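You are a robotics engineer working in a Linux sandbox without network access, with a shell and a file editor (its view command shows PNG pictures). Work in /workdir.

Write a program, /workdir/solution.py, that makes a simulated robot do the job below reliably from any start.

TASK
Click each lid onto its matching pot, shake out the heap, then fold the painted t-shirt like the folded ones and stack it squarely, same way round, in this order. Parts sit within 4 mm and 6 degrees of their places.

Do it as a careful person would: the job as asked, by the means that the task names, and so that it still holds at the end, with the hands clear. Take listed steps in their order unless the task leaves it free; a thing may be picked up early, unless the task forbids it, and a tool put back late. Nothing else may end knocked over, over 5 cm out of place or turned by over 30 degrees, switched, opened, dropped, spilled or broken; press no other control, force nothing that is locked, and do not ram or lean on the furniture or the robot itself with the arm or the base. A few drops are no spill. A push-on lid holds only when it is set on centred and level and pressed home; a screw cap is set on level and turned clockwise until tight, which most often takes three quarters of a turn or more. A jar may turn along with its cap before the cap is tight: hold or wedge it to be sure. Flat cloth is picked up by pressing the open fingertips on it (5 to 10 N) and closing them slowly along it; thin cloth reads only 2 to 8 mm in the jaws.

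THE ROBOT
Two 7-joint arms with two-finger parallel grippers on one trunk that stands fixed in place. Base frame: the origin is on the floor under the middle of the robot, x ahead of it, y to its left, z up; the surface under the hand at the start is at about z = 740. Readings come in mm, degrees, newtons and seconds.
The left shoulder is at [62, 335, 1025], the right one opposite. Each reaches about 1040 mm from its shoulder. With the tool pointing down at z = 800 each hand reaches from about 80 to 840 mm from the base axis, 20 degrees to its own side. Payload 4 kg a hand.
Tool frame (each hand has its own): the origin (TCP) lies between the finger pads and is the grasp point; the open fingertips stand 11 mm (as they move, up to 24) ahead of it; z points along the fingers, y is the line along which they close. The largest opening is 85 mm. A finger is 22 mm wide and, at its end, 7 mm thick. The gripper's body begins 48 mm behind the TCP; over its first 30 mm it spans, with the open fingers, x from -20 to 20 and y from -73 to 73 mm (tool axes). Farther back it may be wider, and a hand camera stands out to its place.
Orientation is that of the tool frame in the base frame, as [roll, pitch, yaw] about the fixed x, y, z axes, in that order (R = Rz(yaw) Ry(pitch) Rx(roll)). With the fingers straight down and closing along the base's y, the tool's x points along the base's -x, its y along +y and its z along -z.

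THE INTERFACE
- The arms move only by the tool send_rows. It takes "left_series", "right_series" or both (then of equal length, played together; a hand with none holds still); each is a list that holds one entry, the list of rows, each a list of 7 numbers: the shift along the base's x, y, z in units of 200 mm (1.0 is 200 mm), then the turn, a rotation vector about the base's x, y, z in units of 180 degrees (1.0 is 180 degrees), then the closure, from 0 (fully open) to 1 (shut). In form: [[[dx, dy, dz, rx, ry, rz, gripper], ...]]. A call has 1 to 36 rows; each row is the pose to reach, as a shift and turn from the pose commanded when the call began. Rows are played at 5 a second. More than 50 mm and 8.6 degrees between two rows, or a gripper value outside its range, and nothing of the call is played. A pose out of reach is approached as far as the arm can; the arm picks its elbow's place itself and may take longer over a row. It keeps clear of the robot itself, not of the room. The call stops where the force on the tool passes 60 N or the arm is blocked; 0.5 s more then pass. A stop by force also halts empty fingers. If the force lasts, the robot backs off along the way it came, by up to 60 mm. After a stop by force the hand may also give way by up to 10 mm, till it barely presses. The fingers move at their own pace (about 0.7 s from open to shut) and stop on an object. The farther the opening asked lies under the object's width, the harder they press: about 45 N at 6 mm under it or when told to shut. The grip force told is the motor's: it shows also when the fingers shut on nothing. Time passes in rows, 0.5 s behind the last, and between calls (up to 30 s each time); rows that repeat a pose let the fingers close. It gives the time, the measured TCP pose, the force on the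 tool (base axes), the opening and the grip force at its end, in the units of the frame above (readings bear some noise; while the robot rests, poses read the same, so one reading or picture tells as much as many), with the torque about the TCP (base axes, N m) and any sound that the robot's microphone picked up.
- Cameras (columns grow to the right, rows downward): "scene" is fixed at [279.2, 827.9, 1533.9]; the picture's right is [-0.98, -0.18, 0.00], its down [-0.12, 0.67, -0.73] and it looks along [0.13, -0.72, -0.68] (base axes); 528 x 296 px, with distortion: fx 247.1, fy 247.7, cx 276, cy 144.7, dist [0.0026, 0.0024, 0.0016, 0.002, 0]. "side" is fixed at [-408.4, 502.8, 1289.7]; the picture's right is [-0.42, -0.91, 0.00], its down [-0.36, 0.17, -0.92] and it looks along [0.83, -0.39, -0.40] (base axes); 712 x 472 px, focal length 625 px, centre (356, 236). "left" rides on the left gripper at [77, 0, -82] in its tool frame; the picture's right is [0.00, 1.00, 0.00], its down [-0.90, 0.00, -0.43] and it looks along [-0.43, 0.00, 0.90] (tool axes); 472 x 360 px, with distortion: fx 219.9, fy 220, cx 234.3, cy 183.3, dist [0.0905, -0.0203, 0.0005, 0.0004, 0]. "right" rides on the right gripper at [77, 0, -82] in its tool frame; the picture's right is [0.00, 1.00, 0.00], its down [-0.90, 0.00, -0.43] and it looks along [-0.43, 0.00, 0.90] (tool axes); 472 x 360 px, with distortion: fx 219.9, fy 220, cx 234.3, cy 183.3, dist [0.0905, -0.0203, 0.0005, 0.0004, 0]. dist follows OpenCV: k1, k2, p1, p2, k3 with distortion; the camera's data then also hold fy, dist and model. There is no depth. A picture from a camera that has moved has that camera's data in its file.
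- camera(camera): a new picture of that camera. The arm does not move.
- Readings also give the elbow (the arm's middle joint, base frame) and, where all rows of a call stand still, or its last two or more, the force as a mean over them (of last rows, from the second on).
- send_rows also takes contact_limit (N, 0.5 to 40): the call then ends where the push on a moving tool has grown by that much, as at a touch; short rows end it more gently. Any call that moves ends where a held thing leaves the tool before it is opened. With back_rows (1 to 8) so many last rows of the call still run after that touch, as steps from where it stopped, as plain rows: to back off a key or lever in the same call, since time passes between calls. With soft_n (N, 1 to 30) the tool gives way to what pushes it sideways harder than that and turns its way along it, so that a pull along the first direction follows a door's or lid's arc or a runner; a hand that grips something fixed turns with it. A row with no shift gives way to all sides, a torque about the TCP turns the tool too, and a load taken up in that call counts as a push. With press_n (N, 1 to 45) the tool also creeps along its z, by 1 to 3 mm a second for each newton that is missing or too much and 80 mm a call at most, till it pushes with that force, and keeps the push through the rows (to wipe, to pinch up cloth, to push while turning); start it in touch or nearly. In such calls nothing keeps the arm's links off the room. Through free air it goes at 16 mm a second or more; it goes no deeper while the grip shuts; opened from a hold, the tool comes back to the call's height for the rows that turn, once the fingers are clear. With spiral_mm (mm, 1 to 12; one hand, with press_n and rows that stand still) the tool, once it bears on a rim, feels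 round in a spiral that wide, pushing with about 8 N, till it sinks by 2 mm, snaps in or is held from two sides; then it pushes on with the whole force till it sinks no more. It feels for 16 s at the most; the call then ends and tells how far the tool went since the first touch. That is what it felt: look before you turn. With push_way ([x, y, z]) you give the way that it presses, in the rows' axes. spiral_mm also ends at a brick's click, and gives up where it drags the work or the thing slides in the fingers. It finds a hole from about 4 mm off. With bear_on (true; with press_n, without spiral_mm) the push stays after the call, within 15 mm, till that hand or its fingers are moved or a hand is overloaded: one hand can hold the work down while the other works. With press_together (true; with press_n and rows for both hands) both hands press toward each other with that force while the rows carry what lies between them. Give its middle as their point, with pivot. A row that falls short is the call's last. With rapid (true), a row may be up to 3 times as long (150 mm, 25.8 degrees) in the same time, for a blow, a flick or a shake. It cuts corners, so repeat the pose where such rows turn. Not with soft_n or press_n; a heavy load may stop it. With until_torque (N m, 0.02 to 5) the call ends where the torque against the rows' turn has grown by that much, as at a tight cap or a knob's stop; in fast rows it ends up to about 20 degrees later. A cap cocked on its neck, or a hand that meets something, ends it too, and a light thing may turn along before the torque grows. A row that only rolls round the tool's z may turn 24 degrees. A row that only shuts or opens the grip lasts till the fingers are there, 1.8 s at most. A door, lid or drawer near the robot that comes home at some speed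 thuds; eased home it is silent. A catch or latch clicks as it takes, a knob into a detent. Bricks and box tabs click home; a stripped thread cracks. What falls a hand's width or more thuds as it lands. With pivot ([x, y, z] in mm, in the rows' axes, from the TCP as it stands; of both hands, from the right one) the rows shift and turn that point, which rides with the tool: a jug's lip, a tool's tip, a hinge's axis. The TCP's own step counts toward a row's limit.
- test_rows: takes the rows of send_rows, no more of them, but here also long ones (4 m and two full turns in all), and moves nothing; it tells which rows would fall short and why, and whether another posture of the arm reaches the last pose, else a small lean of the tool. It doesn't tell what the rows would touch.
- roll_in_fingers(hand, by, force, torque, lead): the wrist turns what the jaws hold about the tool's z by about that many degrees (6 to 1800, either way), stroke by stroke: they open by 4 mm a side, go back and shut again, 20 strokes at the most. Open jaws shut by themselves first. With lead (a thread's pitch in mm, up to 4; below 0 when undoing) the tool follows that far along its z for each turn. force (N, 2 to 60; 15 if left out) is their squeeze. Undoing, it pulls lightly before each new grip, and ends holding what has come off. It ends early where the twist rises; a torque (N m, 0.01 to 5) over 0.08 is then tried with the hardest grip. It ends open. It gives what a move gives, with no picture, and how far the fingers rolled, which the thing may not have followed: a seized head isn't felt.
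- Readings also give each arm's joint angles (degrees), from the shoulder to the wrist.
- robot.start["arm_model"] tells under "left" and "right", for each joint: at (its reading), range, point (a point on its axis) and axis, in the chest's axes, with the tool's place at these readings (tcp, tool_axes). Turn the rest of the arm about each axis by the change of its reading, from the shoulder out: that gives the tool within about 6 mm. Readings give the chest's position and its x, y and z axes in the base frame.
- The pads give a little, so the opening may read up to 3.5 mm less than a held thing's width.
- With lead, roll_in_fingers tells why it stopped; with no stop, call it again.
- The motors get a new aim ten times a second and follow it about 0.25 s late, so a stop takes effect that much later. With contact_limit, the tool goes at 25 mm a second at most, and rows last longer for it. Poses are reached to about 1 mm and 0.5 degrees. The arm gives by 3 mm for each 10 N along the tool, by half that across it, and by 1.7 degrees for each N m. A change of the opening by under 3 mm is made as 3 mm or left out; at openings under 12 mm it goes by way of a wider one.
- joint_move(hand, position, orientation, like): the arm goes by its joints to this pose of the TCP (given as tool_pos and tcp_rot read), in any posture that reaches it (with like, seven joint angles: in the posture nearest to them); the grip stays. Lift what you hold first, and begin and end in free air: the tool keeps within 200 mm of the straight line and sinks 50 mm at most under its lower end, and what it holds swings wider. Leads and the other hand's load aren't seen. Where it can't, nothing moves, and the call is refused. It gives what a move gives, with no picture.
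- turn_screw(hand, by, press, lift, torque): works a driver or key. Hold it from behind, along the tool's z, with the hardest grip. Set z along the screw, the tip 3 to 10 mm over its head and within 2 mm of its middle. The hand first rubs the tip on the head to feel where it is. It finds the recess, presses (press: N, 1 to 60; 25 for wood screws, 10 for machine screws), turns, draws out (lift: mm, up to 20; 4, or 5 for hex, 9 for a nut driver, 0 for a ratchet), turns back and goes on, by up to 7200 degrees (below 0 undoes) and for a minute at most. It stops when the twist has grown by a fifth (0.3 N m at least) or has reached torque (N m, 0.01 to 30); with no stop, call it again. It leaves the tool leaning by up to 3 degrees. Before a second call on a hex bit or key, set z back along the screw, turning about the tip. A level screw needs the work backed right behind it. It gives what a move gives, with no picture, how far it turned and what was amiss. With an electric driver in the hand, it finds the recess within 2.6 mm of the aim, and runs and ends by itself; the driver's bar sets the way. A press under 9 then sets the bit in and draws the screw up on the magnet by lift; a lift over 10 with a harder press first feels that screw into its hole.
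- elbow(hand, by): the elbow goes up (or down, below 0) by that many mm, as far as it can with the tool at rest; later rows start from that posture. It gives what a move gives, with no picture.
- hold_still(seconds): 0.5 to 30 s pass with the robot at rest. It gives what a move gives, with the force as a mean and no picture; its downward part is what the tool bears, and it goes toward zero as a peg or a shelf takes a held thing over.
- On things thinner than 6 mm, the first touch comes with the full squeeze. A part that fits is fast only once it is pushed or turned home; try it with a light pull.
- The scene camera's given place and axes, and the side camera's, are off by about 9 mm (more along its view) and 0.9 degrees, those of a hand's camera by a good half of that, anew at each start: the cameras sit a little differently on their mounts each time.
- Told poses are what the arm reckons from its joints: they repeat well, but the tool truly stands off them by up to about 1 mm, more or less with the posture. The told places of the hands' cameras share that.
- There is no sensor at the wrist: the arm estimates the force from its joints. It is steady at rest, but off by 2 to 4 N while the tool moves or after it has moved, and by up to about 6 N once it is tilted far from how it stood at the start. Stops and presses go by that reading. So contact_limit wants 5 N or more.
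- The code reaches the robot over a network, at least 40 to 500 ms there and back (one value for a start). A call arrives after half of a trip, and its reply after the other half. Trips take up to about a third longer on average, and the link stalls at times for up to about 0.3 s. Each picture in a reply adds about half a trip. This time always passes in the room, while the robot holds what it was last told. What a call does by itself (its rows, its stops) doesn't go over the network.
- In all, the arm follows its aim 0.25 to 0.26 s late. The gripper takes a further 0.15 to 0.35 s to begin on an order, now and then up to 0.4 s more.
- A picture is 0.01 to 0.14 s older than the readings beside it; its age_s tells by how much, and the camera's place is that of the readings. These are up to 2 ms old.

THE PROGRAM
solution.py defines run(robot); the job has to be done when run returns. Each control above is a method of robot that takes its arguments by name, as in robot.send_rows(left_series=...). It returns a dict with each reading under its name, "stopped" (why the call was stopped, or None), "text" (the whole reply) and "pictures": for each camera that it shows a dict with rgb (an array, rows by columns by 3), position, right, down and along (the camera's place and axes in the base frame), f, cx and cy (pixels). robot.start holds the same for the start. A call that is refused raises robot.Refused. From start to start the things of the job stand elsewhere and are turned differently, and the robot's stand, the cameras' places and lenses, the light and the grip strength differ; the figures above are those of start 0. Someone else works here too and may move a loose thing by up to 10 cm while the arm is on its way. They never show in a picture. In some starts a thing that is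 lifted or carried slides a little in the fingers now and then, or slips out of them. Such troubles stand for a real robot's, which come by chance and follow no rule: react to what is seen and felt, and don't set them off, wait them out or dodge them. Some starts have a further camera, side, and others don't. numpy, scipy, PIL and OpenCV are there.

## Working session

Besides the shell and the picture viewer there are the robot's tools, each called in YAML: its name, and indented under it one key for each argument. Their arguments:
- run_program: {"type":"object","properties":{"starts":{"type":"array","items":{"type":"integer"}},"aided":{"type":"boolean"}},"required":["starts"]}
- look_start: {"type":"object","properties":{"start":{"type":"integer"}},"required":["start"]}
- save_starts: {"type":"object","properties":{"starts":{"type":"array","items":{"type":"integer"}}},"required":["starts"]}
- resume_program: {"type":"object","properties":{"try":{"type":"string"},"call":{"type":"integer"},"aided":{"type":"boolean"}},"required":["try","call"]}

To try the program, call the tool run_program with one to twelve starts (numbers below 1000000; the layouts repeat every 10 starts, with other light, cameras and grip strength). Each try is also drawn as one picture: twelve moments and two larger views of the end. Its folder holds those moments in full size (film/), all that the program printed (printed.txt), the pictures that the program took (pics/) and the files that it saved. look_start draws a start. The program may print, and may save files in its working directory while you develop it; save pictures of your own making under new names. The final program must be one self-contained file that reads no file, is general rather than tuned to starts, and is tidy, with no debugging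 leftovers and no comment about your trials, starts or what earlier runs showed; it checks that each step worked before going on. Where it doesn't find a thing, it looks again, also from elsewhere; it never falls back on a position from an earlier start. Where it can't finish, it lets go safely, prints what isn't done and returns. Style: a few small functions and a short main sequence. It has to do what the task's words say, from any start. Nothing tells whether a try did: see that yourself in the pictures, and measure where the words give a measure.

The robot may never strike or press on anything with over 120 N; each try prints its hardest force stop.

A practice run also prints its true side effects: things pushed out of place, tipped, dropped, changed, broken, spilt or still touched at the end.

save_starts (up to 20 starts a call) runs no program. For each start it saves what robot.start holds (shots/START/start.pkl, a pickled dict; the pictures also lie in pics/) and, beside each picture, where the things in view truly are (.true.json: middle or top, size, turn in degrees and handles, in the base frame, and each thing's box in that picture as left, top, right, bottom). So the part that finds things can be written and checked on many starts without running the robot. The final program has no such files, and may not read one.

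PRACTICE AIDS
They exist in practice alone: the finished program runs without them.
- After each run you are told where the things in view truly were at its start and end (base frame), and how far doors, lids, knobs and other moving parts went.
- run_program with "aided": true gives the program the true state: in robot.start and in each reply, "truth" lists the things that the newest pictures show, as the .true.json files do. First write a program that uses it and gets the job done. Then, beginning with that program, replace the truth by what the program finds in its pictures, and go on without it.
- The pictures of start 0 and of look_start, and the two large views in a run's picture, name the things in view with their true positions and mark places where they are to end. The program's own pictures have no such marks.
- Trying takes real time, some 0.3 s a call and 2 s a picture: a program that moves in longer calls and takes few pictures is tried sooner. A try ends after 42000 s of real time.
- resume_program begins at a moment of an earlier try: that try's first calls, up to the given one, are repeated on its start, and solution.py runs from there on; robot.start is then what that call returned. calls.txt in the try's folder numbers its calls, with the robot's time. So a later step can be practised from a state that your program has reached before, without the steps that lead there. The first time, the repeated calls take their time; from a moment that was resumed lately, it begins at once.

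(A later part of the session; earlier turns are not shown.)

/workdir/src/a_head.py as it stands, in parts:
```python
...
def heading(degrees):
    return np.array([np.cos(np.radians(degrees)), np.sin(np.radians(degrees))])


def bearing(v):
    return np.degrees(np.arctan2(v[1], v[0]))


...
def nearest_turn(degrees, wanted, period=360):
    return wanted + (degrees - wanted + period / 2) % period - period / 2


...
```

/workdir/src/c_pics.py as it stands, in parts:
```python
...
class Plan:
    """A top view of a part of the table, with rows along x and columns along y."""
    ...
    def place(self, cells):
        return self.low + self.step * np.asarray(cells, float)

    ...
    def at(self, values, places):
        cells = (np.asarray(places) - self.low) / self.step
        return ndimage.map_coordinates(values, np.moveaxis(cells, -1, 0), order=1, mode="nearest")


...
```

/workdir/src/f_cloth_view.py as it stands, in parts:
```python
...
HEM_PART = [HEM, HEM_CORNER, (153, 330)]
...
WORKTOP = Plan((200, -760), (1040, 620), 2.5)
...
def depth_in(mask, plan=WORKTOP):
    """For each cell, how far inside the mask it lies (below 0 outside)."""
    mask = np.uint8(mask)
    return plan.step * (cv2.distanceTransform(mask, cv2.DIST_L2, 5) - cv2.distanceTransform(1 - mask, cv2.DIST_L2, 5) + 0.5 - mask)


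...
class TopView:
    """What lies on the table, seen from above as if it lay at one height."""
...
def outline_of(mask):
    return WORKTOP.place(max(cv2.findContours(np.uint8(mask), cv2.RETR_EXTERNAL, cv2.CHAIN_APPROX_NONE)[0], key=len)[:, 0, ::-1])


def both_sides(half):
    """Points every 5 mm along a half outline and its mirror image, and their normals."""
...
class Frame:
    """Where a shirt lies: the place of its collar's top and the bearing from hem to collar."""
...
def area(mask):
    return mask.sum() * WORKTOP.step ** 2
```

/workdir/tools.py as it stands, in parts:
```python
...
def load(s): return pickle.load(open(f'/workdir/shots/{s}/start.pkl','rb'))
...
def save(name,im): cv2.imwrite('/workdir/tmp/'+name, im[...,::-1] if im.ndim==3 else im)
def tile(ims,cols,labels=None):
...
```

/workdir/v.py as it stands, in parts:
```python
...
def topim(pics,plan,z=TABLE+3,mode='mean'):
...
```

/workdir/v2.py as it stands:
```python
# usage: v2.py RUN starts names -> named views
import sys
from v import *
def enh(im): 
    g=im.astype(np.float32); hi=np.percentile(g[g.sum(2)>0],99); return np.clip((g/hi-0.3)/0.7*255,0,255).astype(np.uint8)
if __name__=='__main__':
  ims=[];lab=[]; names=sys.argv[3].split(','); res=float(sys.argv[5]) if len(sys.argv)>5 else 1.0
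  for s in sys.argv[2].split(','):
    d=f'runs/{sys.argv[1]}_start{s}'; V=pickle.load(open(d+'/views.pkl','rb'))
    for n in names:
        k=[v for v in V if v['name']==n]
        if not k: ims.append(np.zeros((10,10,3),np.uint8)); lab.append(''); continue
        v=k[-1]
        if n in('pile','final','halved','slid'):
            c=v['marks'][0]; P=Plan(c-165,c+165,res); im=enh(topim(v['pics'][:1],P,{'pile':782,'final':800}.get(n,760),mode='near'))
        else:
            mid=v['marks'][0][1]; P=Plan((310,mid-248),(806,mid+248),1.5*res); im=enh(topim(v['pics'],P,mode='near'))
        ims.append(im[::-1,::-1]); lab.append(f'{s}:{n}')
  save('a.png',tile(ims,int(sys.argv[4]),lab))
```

```bash
cd /workdir; cat v.py | head -60; cat > hs.py <<'E'
import sys,glob
from v import *
from multiprocessing import Pool
def cands(mask,half=HEM_PART):
    depth, edge = depth_in(mask), outline_of(mask)
    points, normals = both_sides(half)
    def misses(x):
        frame = Frame(x[:2], x[2])
        inner, outer = (WORKTOP.at(depth, frame.place((points + side * normals) * [x[3], 1])) for side in (-6, 6))
        return np.r_[(inner + outer) / 2, (inner - outer - 12) / 2]
    guesses = []
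    for i in range(0, len(edge), 3):
        along = bearing(edge[(i + 22) % len(edge)] - edge[i - 22])
        for up in (along - 90, along + 90):
            guesses.append(np.r_[edge[i] + half[0][1] * heading(up), up, 0.97])
    guesses.sort(key=lambda x: np.minimum(np.abs(misses(x)), 25).mean())
    bounds = [-np.inf] * 3 + [0.86], [np.inf] * 3 + [1.03]
    out=[]; used=[]
    for g in guesses:
        if any(abs(nearest_turn(g[2]-u,0))<30 for u in used): continue
        used.append(g[2])
        f=least_squares(misses, g, bounds=bounds, x_scale=[3, 3, 1, 0.02], loss="soft_l1", f_scale=3, ftol=1e-3)
        out.append((2*np.abs(f.fun).mean(),f.x))
        if len(used)==4: break
    return sorted(out,key=lambda c:c[0])
def job(d):
    try: V=pickle.load(open(d+'/views.pkl','rb'))
    except: return []
    R=[]
    for i,v in enumerate(V):
        if v['name'] not in ('','flat') or len(v['pics'])<2 or [p['hand'] for p in v['pics']]!=['left','right']: continue
        if len(v['marks'])==1 and v['name']=='' and abs(v['pics'][1]['position'][2]-1280)>6: continue
        sh=np.unpackbits(v['shirt'])
        if abs(sh.size-WORKTOP.xy[...,0].size)>8: continue
        sh=sh[:WORKTOP.xy[...,0].size].reshape(WORKTOP.xy.shape[:2])>0
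        if area(sh)<60000: continue
        R.append(dict(tag=d[5:8]+':'+d.split('start')[1]+':'+str(i),pics=v['pics'],shirt=sh,c=cands(sh)))
    return R
if __name__=='__main__':
    with Pool(6) as p: R=sum(p.map(job,sorted(glob.glob('runs/01[1-6]_start*')+glob.glob('runs/02*_start*'))),[])
    pickle.dump(R,open('tmp/hems.pkl','wb')); print(len(R))
E
nproc; time python hs.py
```

```text
# usage: v.py RUNPREFIX viewindex(s) [starts] -> top views
import sys
from tools import *
exec(open('src/a_head.py').read()+open('src/c_pics.py').read()+open('src/f_cloth_view.py').read())
def topim(pics,plan,z=TABLE+3,mode='mean'):
    maps=np.array([plan.of(p,without_fingers(p,p['rgb']),z) for p in pics])
    if mode=='mean':
        im,c=mean_of_views(maps)
    else:
        # nearest camera
        d=np.array([np.linalg.norm(plan.xy-p['position'][:2],axis=2) for p in pics]); d[~np.isfinite(maps[...,0])]=1e9
        im=np.nan_to_num(np.take_along_axis(maps,np.argmin(d,0)[None,...,None],0)[0])
    return np.clip(im,0,255).astype(np.uint8)
if __name__=='__main__':
    pre=sys.argv[1]; idx=[int(k) for k in sys.argv[2].split(',')]
    ds=sorted(glob.glob(f'runs/{pre}_start*'))
    if len(sys.argv)>3 and sys.argv[3]!='all': ds=[d for d in ds if d.split('start')[1] in sys.argv[3].split(',')]
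    res=float(sys.argv[4]) if len(sys.argv)>4 else 1.6
    cols=int(sys.argv[5]) if len(sys.argv)>5 else 4
    box=eval(sys.argv[6]) if len(sys.argv)>6 else ((280,-320),(920,400))
    P=Plan(*box,res)
    ims=[];lab=[]
    for d in ds:
        if not os.path.exists(d+'/views.pkl'): continue
        V=pickle.load(open(d+'/views.pkl','rb'))
        for i in idx:
            if i>=len(V): continue
            v=V[i]; im=topim(v['pics'],P,mode='near')
            g=im.astype(np.float32); im=np.clip((g-60)*1.35,0,255).astype(np.uint8)
            for m in np.reshape(v['marks'],(-1,2)):
                q=((m-P.low)/P.step).round().astype(int); cv2.circle(im,(q[1],q[0]),3,(255,0,0),-1)
            ims.append(im[::-1,::-1]); lab.append(d.split('start')[1]+':'+str(i))
    save('a.png',tile(ims,cols,lab))
2multiprocessing.pool.RemoteTraceback: 
"""
Traceback (most recent call last):
  File "/workdir/hs.py", line 31, in job
    if v['name'] not in ('','flat') or len(v['pics'])<2 or [p['hand'] for p in v['pics']]!=['left','right']: continue
       ~^^^^^^^^
KeyError: 'name'
"""

The above exception was the direct cause of the following exception:

Traceback (most recent call last):
  File "/workdir/hs.py", line 40, in <module>
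    with Pool(6) as p: R=sum(p.map(job,sorted(glob.glob('runs/01[1-6]_start*')+glob.glob('runs/02*_start*'))),[])
                             ~~~~~^^^^^^^^^^^^^^^^^^^^^^^^^^^^^^^^^^^^^^^^^^^^^^^^^^^^^^^^^^^^^^^^^^^^^^^^^^^
KeyError: 'name'

real	0m3.280s
user	0m5.763s
sys	0m0.488s
```

```bash
cd /workdir; sed -i "s/v\['name'\]/v.get('name','')/g; s/Pool(6)/Pool(2)/" hs.py; time python hs.py; cat > hs2.py <<'E'
from v import *
from v2 import enh
R=pickle.load(open('tmp/hems.pkl','rb'))
P=Plan((300,-300),(900,400),3.0); ims=[];lab=[]
n=0
for r in R:
    c=r['c']; b=nearest_turn(c[0][1][2],0)
    clear = c[0][0]<4 and abs(b)<20 and c[1][0]>6
    if clear: n+=1; continue
    im=enh(topim(r['pics'],P,mode='near')).copy()
    for (m,x),col in zip(c[:2],((255,0,0),(0,0,255))):
        if m>7: continue
        q=((Frame(x[:2],x[2]).place(np.array([[-155,400],[-155,438],[155,438],[155,400]])*[x[3],1])-P.low)/P.step).round().astype(np.int32)
        cv2.polylines(im,[q[:,::-1].copy()],False,col,1)
    ims.append(im[::-1,::-1]); lab.append(r['tag'][1:]+' %.1f %.1f'%(c[0][0],c[1][0]))
print(n,len(ims))
save('a.png',tile(ims,8,lab))
E
python hs2.py
```

```text
179
47 132
real	0m4.955s
user	0m8.018s
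sys	0m0.811s
```

View /workdir/tmp/a.png

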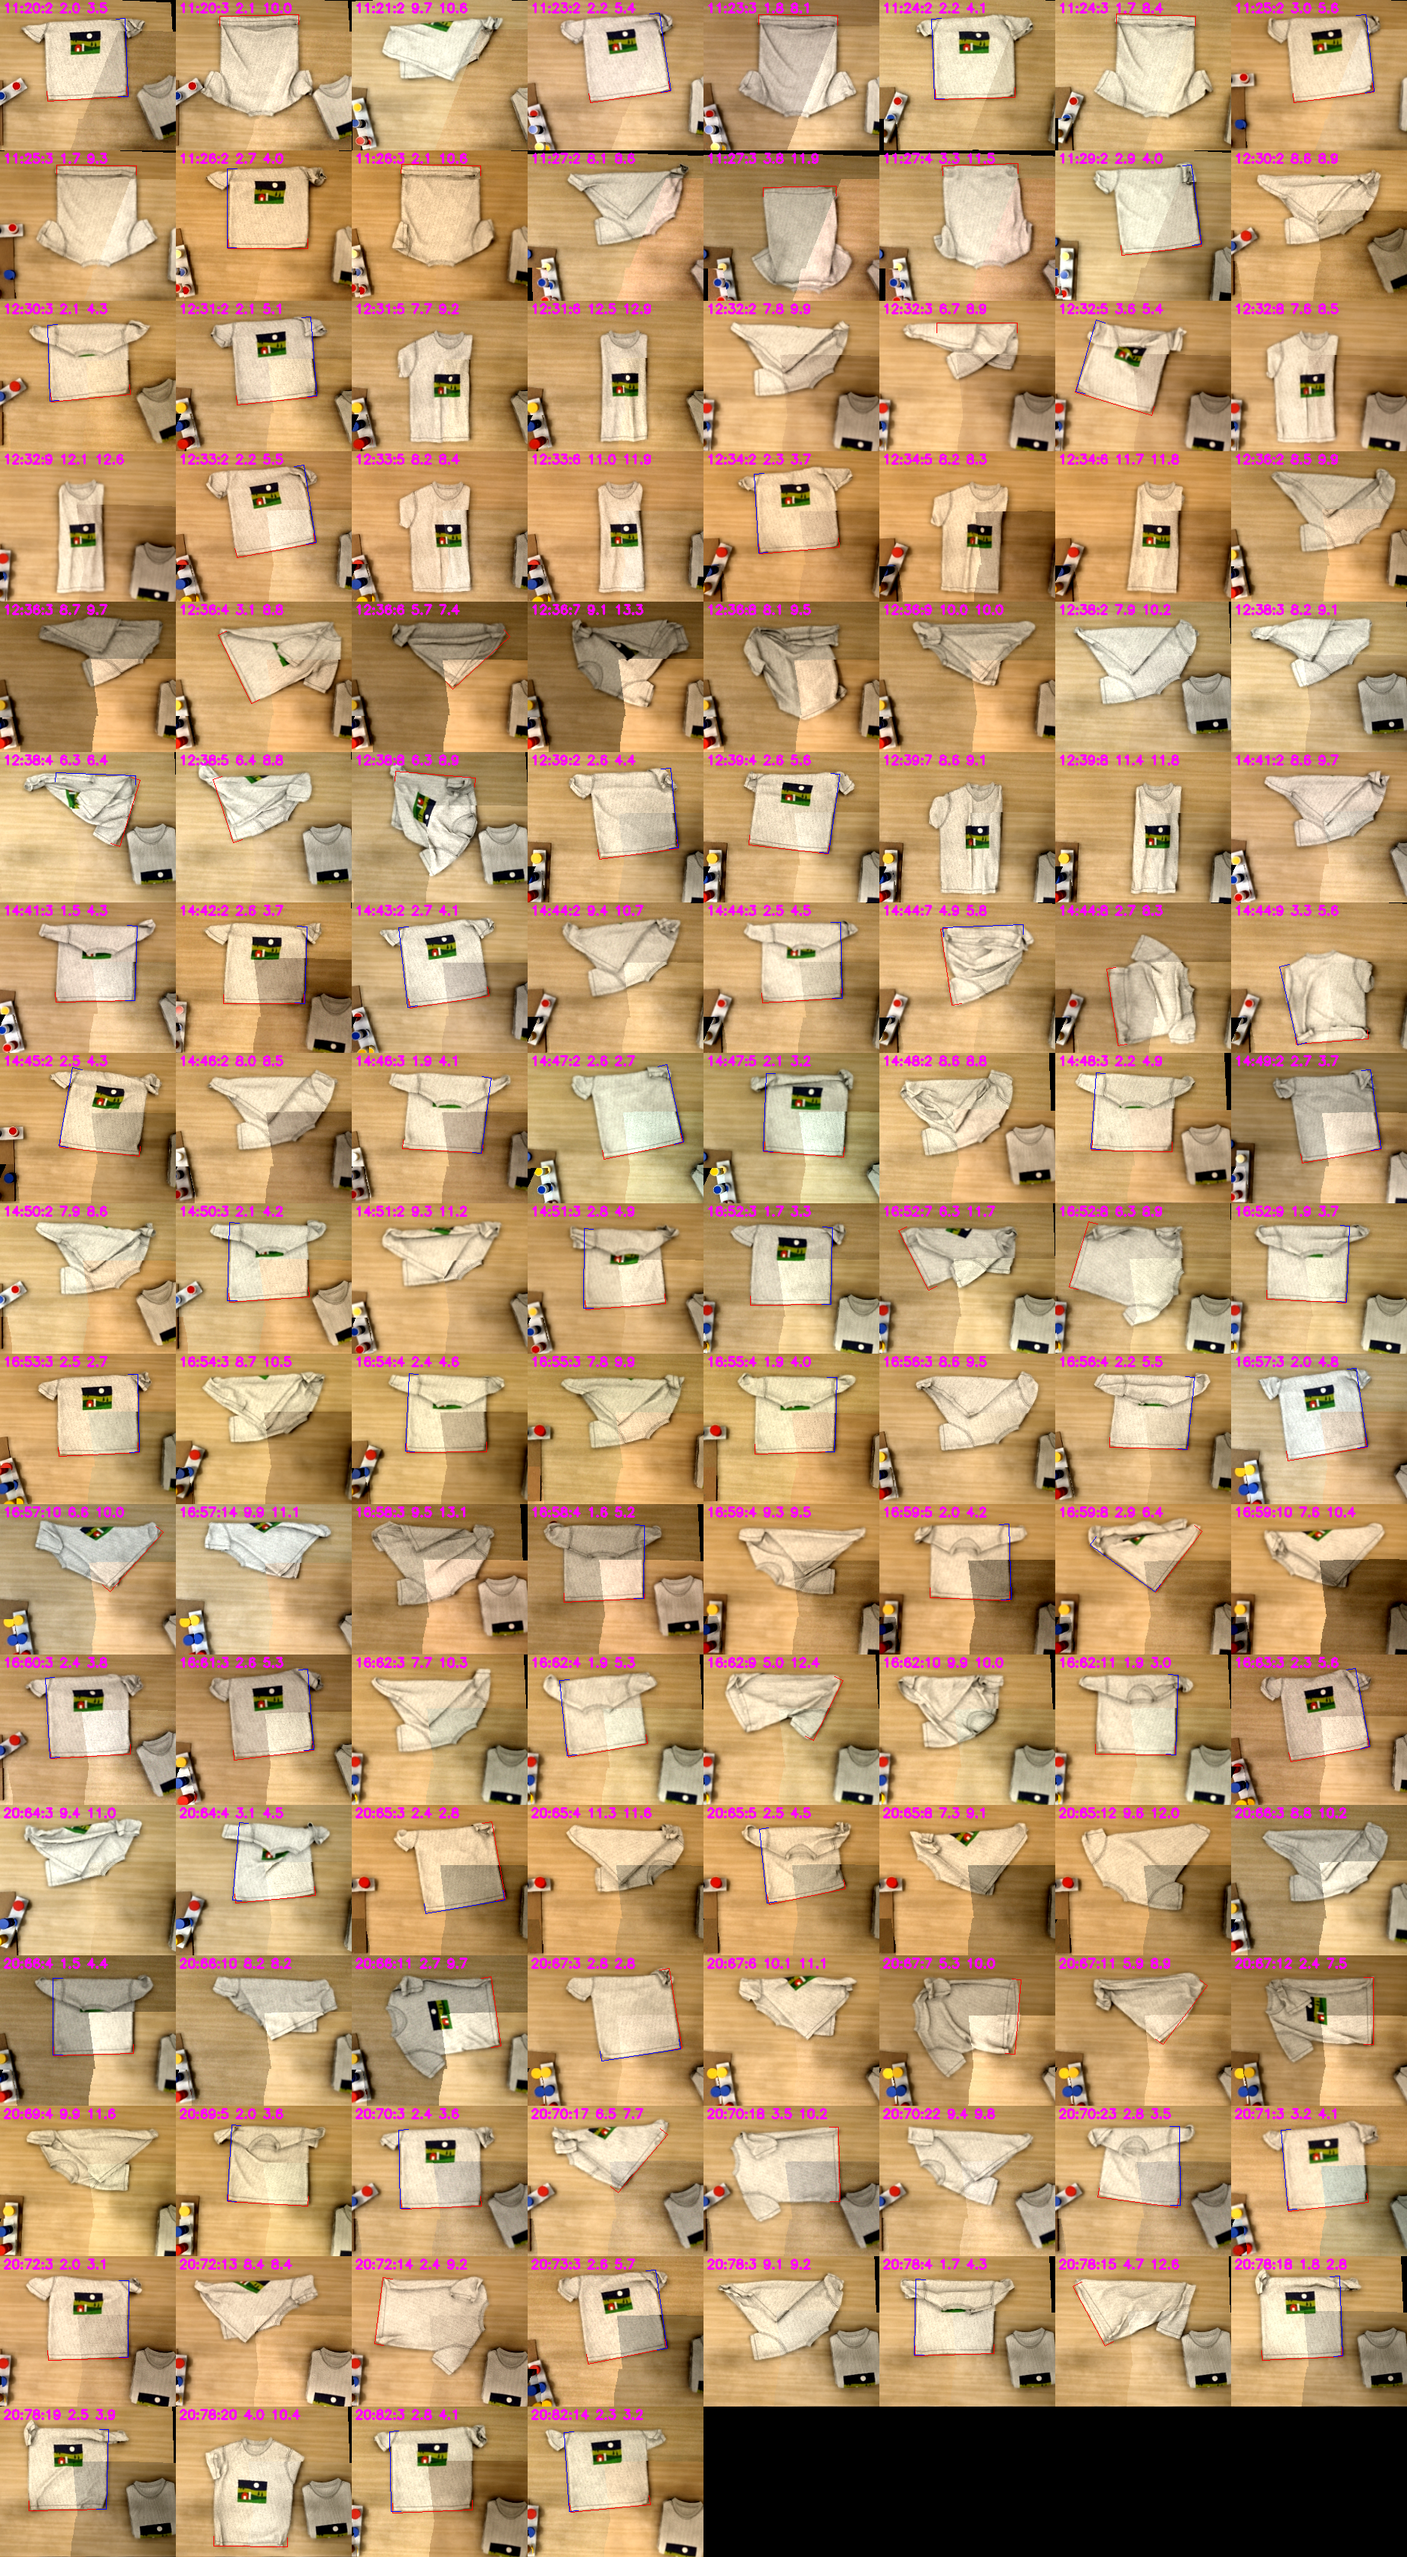

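```bash
cd /workdir; python - <<'E'
import glob
for d in sorted(glob.glob('runs/01[46]_start*')+glob.glob('runs/02*_start*')):
    try: L=open(d+'/log.txt').read().splitlines()
    except: continue
    S=[];hem=None
    for l in L:
        w=l.split()
        if w and w[0]=='hem': hem=(float(w[1]),float(w[-1]))
        elif w and w[0]=='view':
            try: S.append((float(w[2]),float(w[3]),hem))
            except: pass
            hem=None
    for a,b in zip(S,S[1:]):
        if a[2] and a[2][0]<5 and abs(a[2][1])<35 and b[1]>125000 and a[0]<2000: print(d[-2:],int(a[0]),'->',int(b[0]),end=' ; ')
E
cp -r src tmp/src_020; cat dry_cloth.py | head -120
```

```text
import sys, importlib.util, pickle, numpy as np, cv2, os, time
from fake import Fake
from scipy.spatial.transform import Rotation as Rot
sp=importlib.util.spec_from_file_location('s','solution.py'); m=importlib.util.module_from_spec(sp); sp.loader.exec_module(m)
half=np.array([m.NECK,m.COLLAR,m.COLLAR_BASE,m.SHOULDER_POINT,m.CUFF_TOP,m.CUFF_BOTTOM,m.UNDERARM,m.HEM_CORNER],float); FULL=np.vstack([half,half[::-1]*[-1,1]])
fh=np.array([m.NECK,m.COLLAR,m.COLLAR_BASE,(90,31),(84,435)],float)
PRINT=np.array([[-61,215],[61,215],[61,260],[-61,260]])
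class F(Fake):
    def setup(s):
        T=s.start['truth']; s.pile=[t for t in T if t['name']=='folded t-shirt']; TR={0:(467,-260,21),1:(449,-346,18),2:(418,-217,-9),3:(464,-335,-6),4:(421,-374,-10),5:(470,-356,-5),6:(468,-313,-5),7:(382,-369,28),8:(495,-204,6),9:(390,-312,-7)}[s.layout]; s.pile=dict(centre=[*TR[:2],771],yaw=TR[2]-90)
        t=[t for t in T if t['name']=='painted t-shirt'][0]; c=np.array(t['centre'][:2]); s.state=[(np.array([t['own_corners'][2][:2],c+[-70,90],c+[0,150],c+[120,90],c+[60,-30]]),None)]*2
    def camera(s,camera):
        if camera in('side','scene'): return {}
        p=dict(s.start['pictures'][camera]); R=Rot.from_euler('xyz',s.r[camera+'_tcp_rot'],degrees=True)
        p.update(position=np.array(s.r[camera+'_tool_pos'])+R.apply([77,0,-82]),right=R.apply([0,1,0]),down=R.apply([-.902,0,-.431]),along=R.apply([-.431,0,.902]))
        rays=m.rays_of(p,np.dstack(np.meshgrid(np.arange(472),np.arange(360)))).reshape(360,472,3); e=p['position']
        def hit(z): return np.where(rays[...,2:]<-0.02,e[:2]+rays[...,:2]*(z-e[2])/rays[...,2:],1e5)
        wall=[-582,-630,-585,-630,-630,-630,-632,-680,-520,-682][s.layout]; h=hit(740)
        im=np.zeros((360,472,3),np.uint8)+np.uint8([150,150,145]); im[(h[...,0]>min(305,s.pile['centre'][0]-180))&(h[...,0]<1020)&(h[...,1]>wall)&(h[...,1]<800)]=[190,160,125]
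        def poly(P,z,col):
            M=np.zeros((2000,1200),np.uint8); cv2.fillPoly(M,[(P+[0,1000]).astype(np.int32)],1); h=np.float32(hit(z)+[0,1000])
            im[cv2.remap(M,h[...,0],h[...,1],cv2.INTER_NEAREST)>0]=col
        P,Q=s.state[0]; poly(P,743,(190,185,175))
        if Q is not None: poly(Q,743,(40,120,40))
        Fr=m.Frame(s.pile['centre'][:2],s.pile['yaw']+90)
        for z in (742,755,770,782): poly(Fr.place([[-94,-114],[94,-114],[94,114],[-94,114]]),z,(190,185,175))
        poly(Fr.place(PRINT*[1,.7]+[0,-88]),782,(72,70,80))
        p['rgb']=im; return {'pictures':{camera:p}}
def script(f,mid,kind):
    fl=m.Frame((920,mid),3); N=m.Frame((785,mid),2)
    trail=(np.array([[730,-250],[650,0],[690,150],[800,100],[800,0]]),None); cuffs=fl.place(FULL[[4,5,6,7,8,9,10,11]])
    diag=(np.array([[780,240],[780,-200],[590,-60],[500,120],[600,200]])+[0,mid-20],None)
    one=np.vstack([half,fh[::-1]*[-1,1]]); two=np.vstack([fh,fh[::-1]*[-1,1]])
    pre={0:[trail],1:[trail,diag],2:[trail,(cuffs,None),(trail[0]*[1,-1],None)]}[kind]
    return pre+[(cuffs,fl.place(PRINT)),(N.place(FULL),N.place(PRINT)),(N.place(one),N.place(PRINT)),(N.place(two),N.place(PRINT))]
if __name__=='__main__':
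  for n in sys.argv[1:]:
    f=F(int(n)); f.layout=int(n)%10; f.setup(); T={t['name']:t for t in f.start['truth']}
    m.survey_paints=lambda a:({c:m.Disc(c,1,T.get('fabric paint set',dict(centre=[400,340,766]))['centre']) for c in m.PAINTS},{}); m.cap_pots=lambda *a:None
    def note(*a):
        if a[0]=='bench': f.state=f.state[:1]+script(f,a[1],int(os.environ.get('K',0)))
        if a[0] in('TROUBLE','square?') or a[0] in('bench','view','pinch','packet','fold','flat?','span','unwound') and os.environ.get('V'): print('  ',f.n,str(a).replace('np.float64','')[:200])
    m.note=note; m.LIMIT=1e9
    m.keep=lambda *a: (len(a)<4 or a[3]!='pile') and len(f.state)>1 and f.state.pop(0)
    m.Arms.gap=lambda s,h:max(3,s.grip[h]) if hasattr(s,'mounts') else 85
    t0=time.time(); print('== start',n); m.run(f); print('t',f.r['t'],'cpu',time.time()-t0)Traceback (most recent call last):
  File "<stdin>", line 8, in <module>
ValueError: could not convert string to float: 'tucked'
```

```bash
cd /workdir; cat > hs3.py <<'E'
from v import *
R=pickle.load(open('tmp/hems.pkl','rb'))
out=[]
for r in R:
    c=min(r['c'],key=lambda c:c[0]+2.5*(abs(nearest_turn(c[1][2],0))>40))
    if c[0]>7.5: continue
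    view=TopView(r['pics']); sh=r['shirt']
    a=area(view.printed&sh); inner=depth_in(sh)>10
    if a<2000: out.append('%s %.1f@%d %dk pr%d/%d'%(r['tag'][1:],c[0],nearest_turn(c[1][2],0),area(sh)/1000,a,area(view.printed&inner)))
print(' | '.join(out))
E
python hs3.py
```

```text
11:20:3 2.1@-179 130k pr0/0 | 11:23:3 1.8@179 133k pr0/0 | 11:24:3 1.7@178 134k pr0/0 | 11:25:3 1.7@179 136k pr0/0 | 11:26:3 2.1@178 130k pr0/0 | 11:27:3 3.8@-178 125k pr0/0 | 11:27:4 3.3@-178 128k pr0/0 | 11:29:2 2.9@6 111k pr0/0 | 11:29:3 2.3@0 137k pr0/0 | 12:30:3 2.1@5 101k pr218/218 | 12:36:4 3.1@-64 110k pr1093/1093 | 12:36:6 5.7@42 69k pr0/0 | 12:38:5 6.4@-71 74k pr1193/543 | 12:39:2 2.6@7 112k pr0/0 | 14:41:3 1.5@0 102k pr1975/1975 | 14:44:7 4.9@-81 80k pr0/0 | 14:44:8 2.7@-81 112k pr0/0 | 14:44:9 3.3@3 107k pr0/0 | 14:44:10 3.6@1 109k pr0/0 | 14:44:11 3.9@-2 104k pr0/0 | 14:46:3 1.9@-3 104k pr1050/1050 | 14:47:2 2.6@11 107k pr0/0 | 14:47:3 2.1@0 140k pr0/0 | 14:48:3 2.2@-1 103k pr425/425 | 14:49:2 2.7@9 110k pr0/0 | 14:49:3 2.3@1 138k pr0/0 | 14:50:3 2.1@4 102k pr1512/1512 | 16:52:7 6.3@-62 83k pr937/368 | 16:52:8 6.3@-106 131k pr0/0 | 16:52:9 1.9@-2 102k pr500/500 | 16:54:4 2.4@0 103k pr1275/1275 | 16:55:4 1.9@1 104k pr1462/1462 | 16:56:4 2.2@-1 99k pr637/637 | 16:58:4 1.6@2 104k pr0/0 | 16:59:5 2.0@-2 99k pr0/0 | 16:59:8 2.9@52 72k pr643/643 | 16:62:4 1.9@9 101k pr0/0 | 16:62:9 5.0@63 87k pr0/0 | 16:62:11 1.9@0 106k pr0/0 | 20:64:4 3.1@5 97k pr1475/1475 | 20:65:3 2.8@9 106k pr0/0 | 20:65:5 2.5@11 92k pr0/0 | 20:66:4 1.5@1 105k pr606/606 | 20:67:3 2.8@8 110k pr0/0 | 20:67:7 5.3@85 125k pr0/0 | 20:67:11 5.9@52 71k pr0/0 | 20:69:5 2.0@-2 102k pr0/0 | 20:69:6 2.5@0 143k pr0/0 | 20:70:18 3.5@91 123k pr0/0 | 20:70:23 2.8@-7 99k pr0/0 | 20:70:24 2.5@0 142k pr0/0 | 20:72:14 2.4@-97 124k pr0/0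 | 20:78:4 1.7@1 101k pr962/962 | 20:78:15 4.7@-62 87k pr0/0
```

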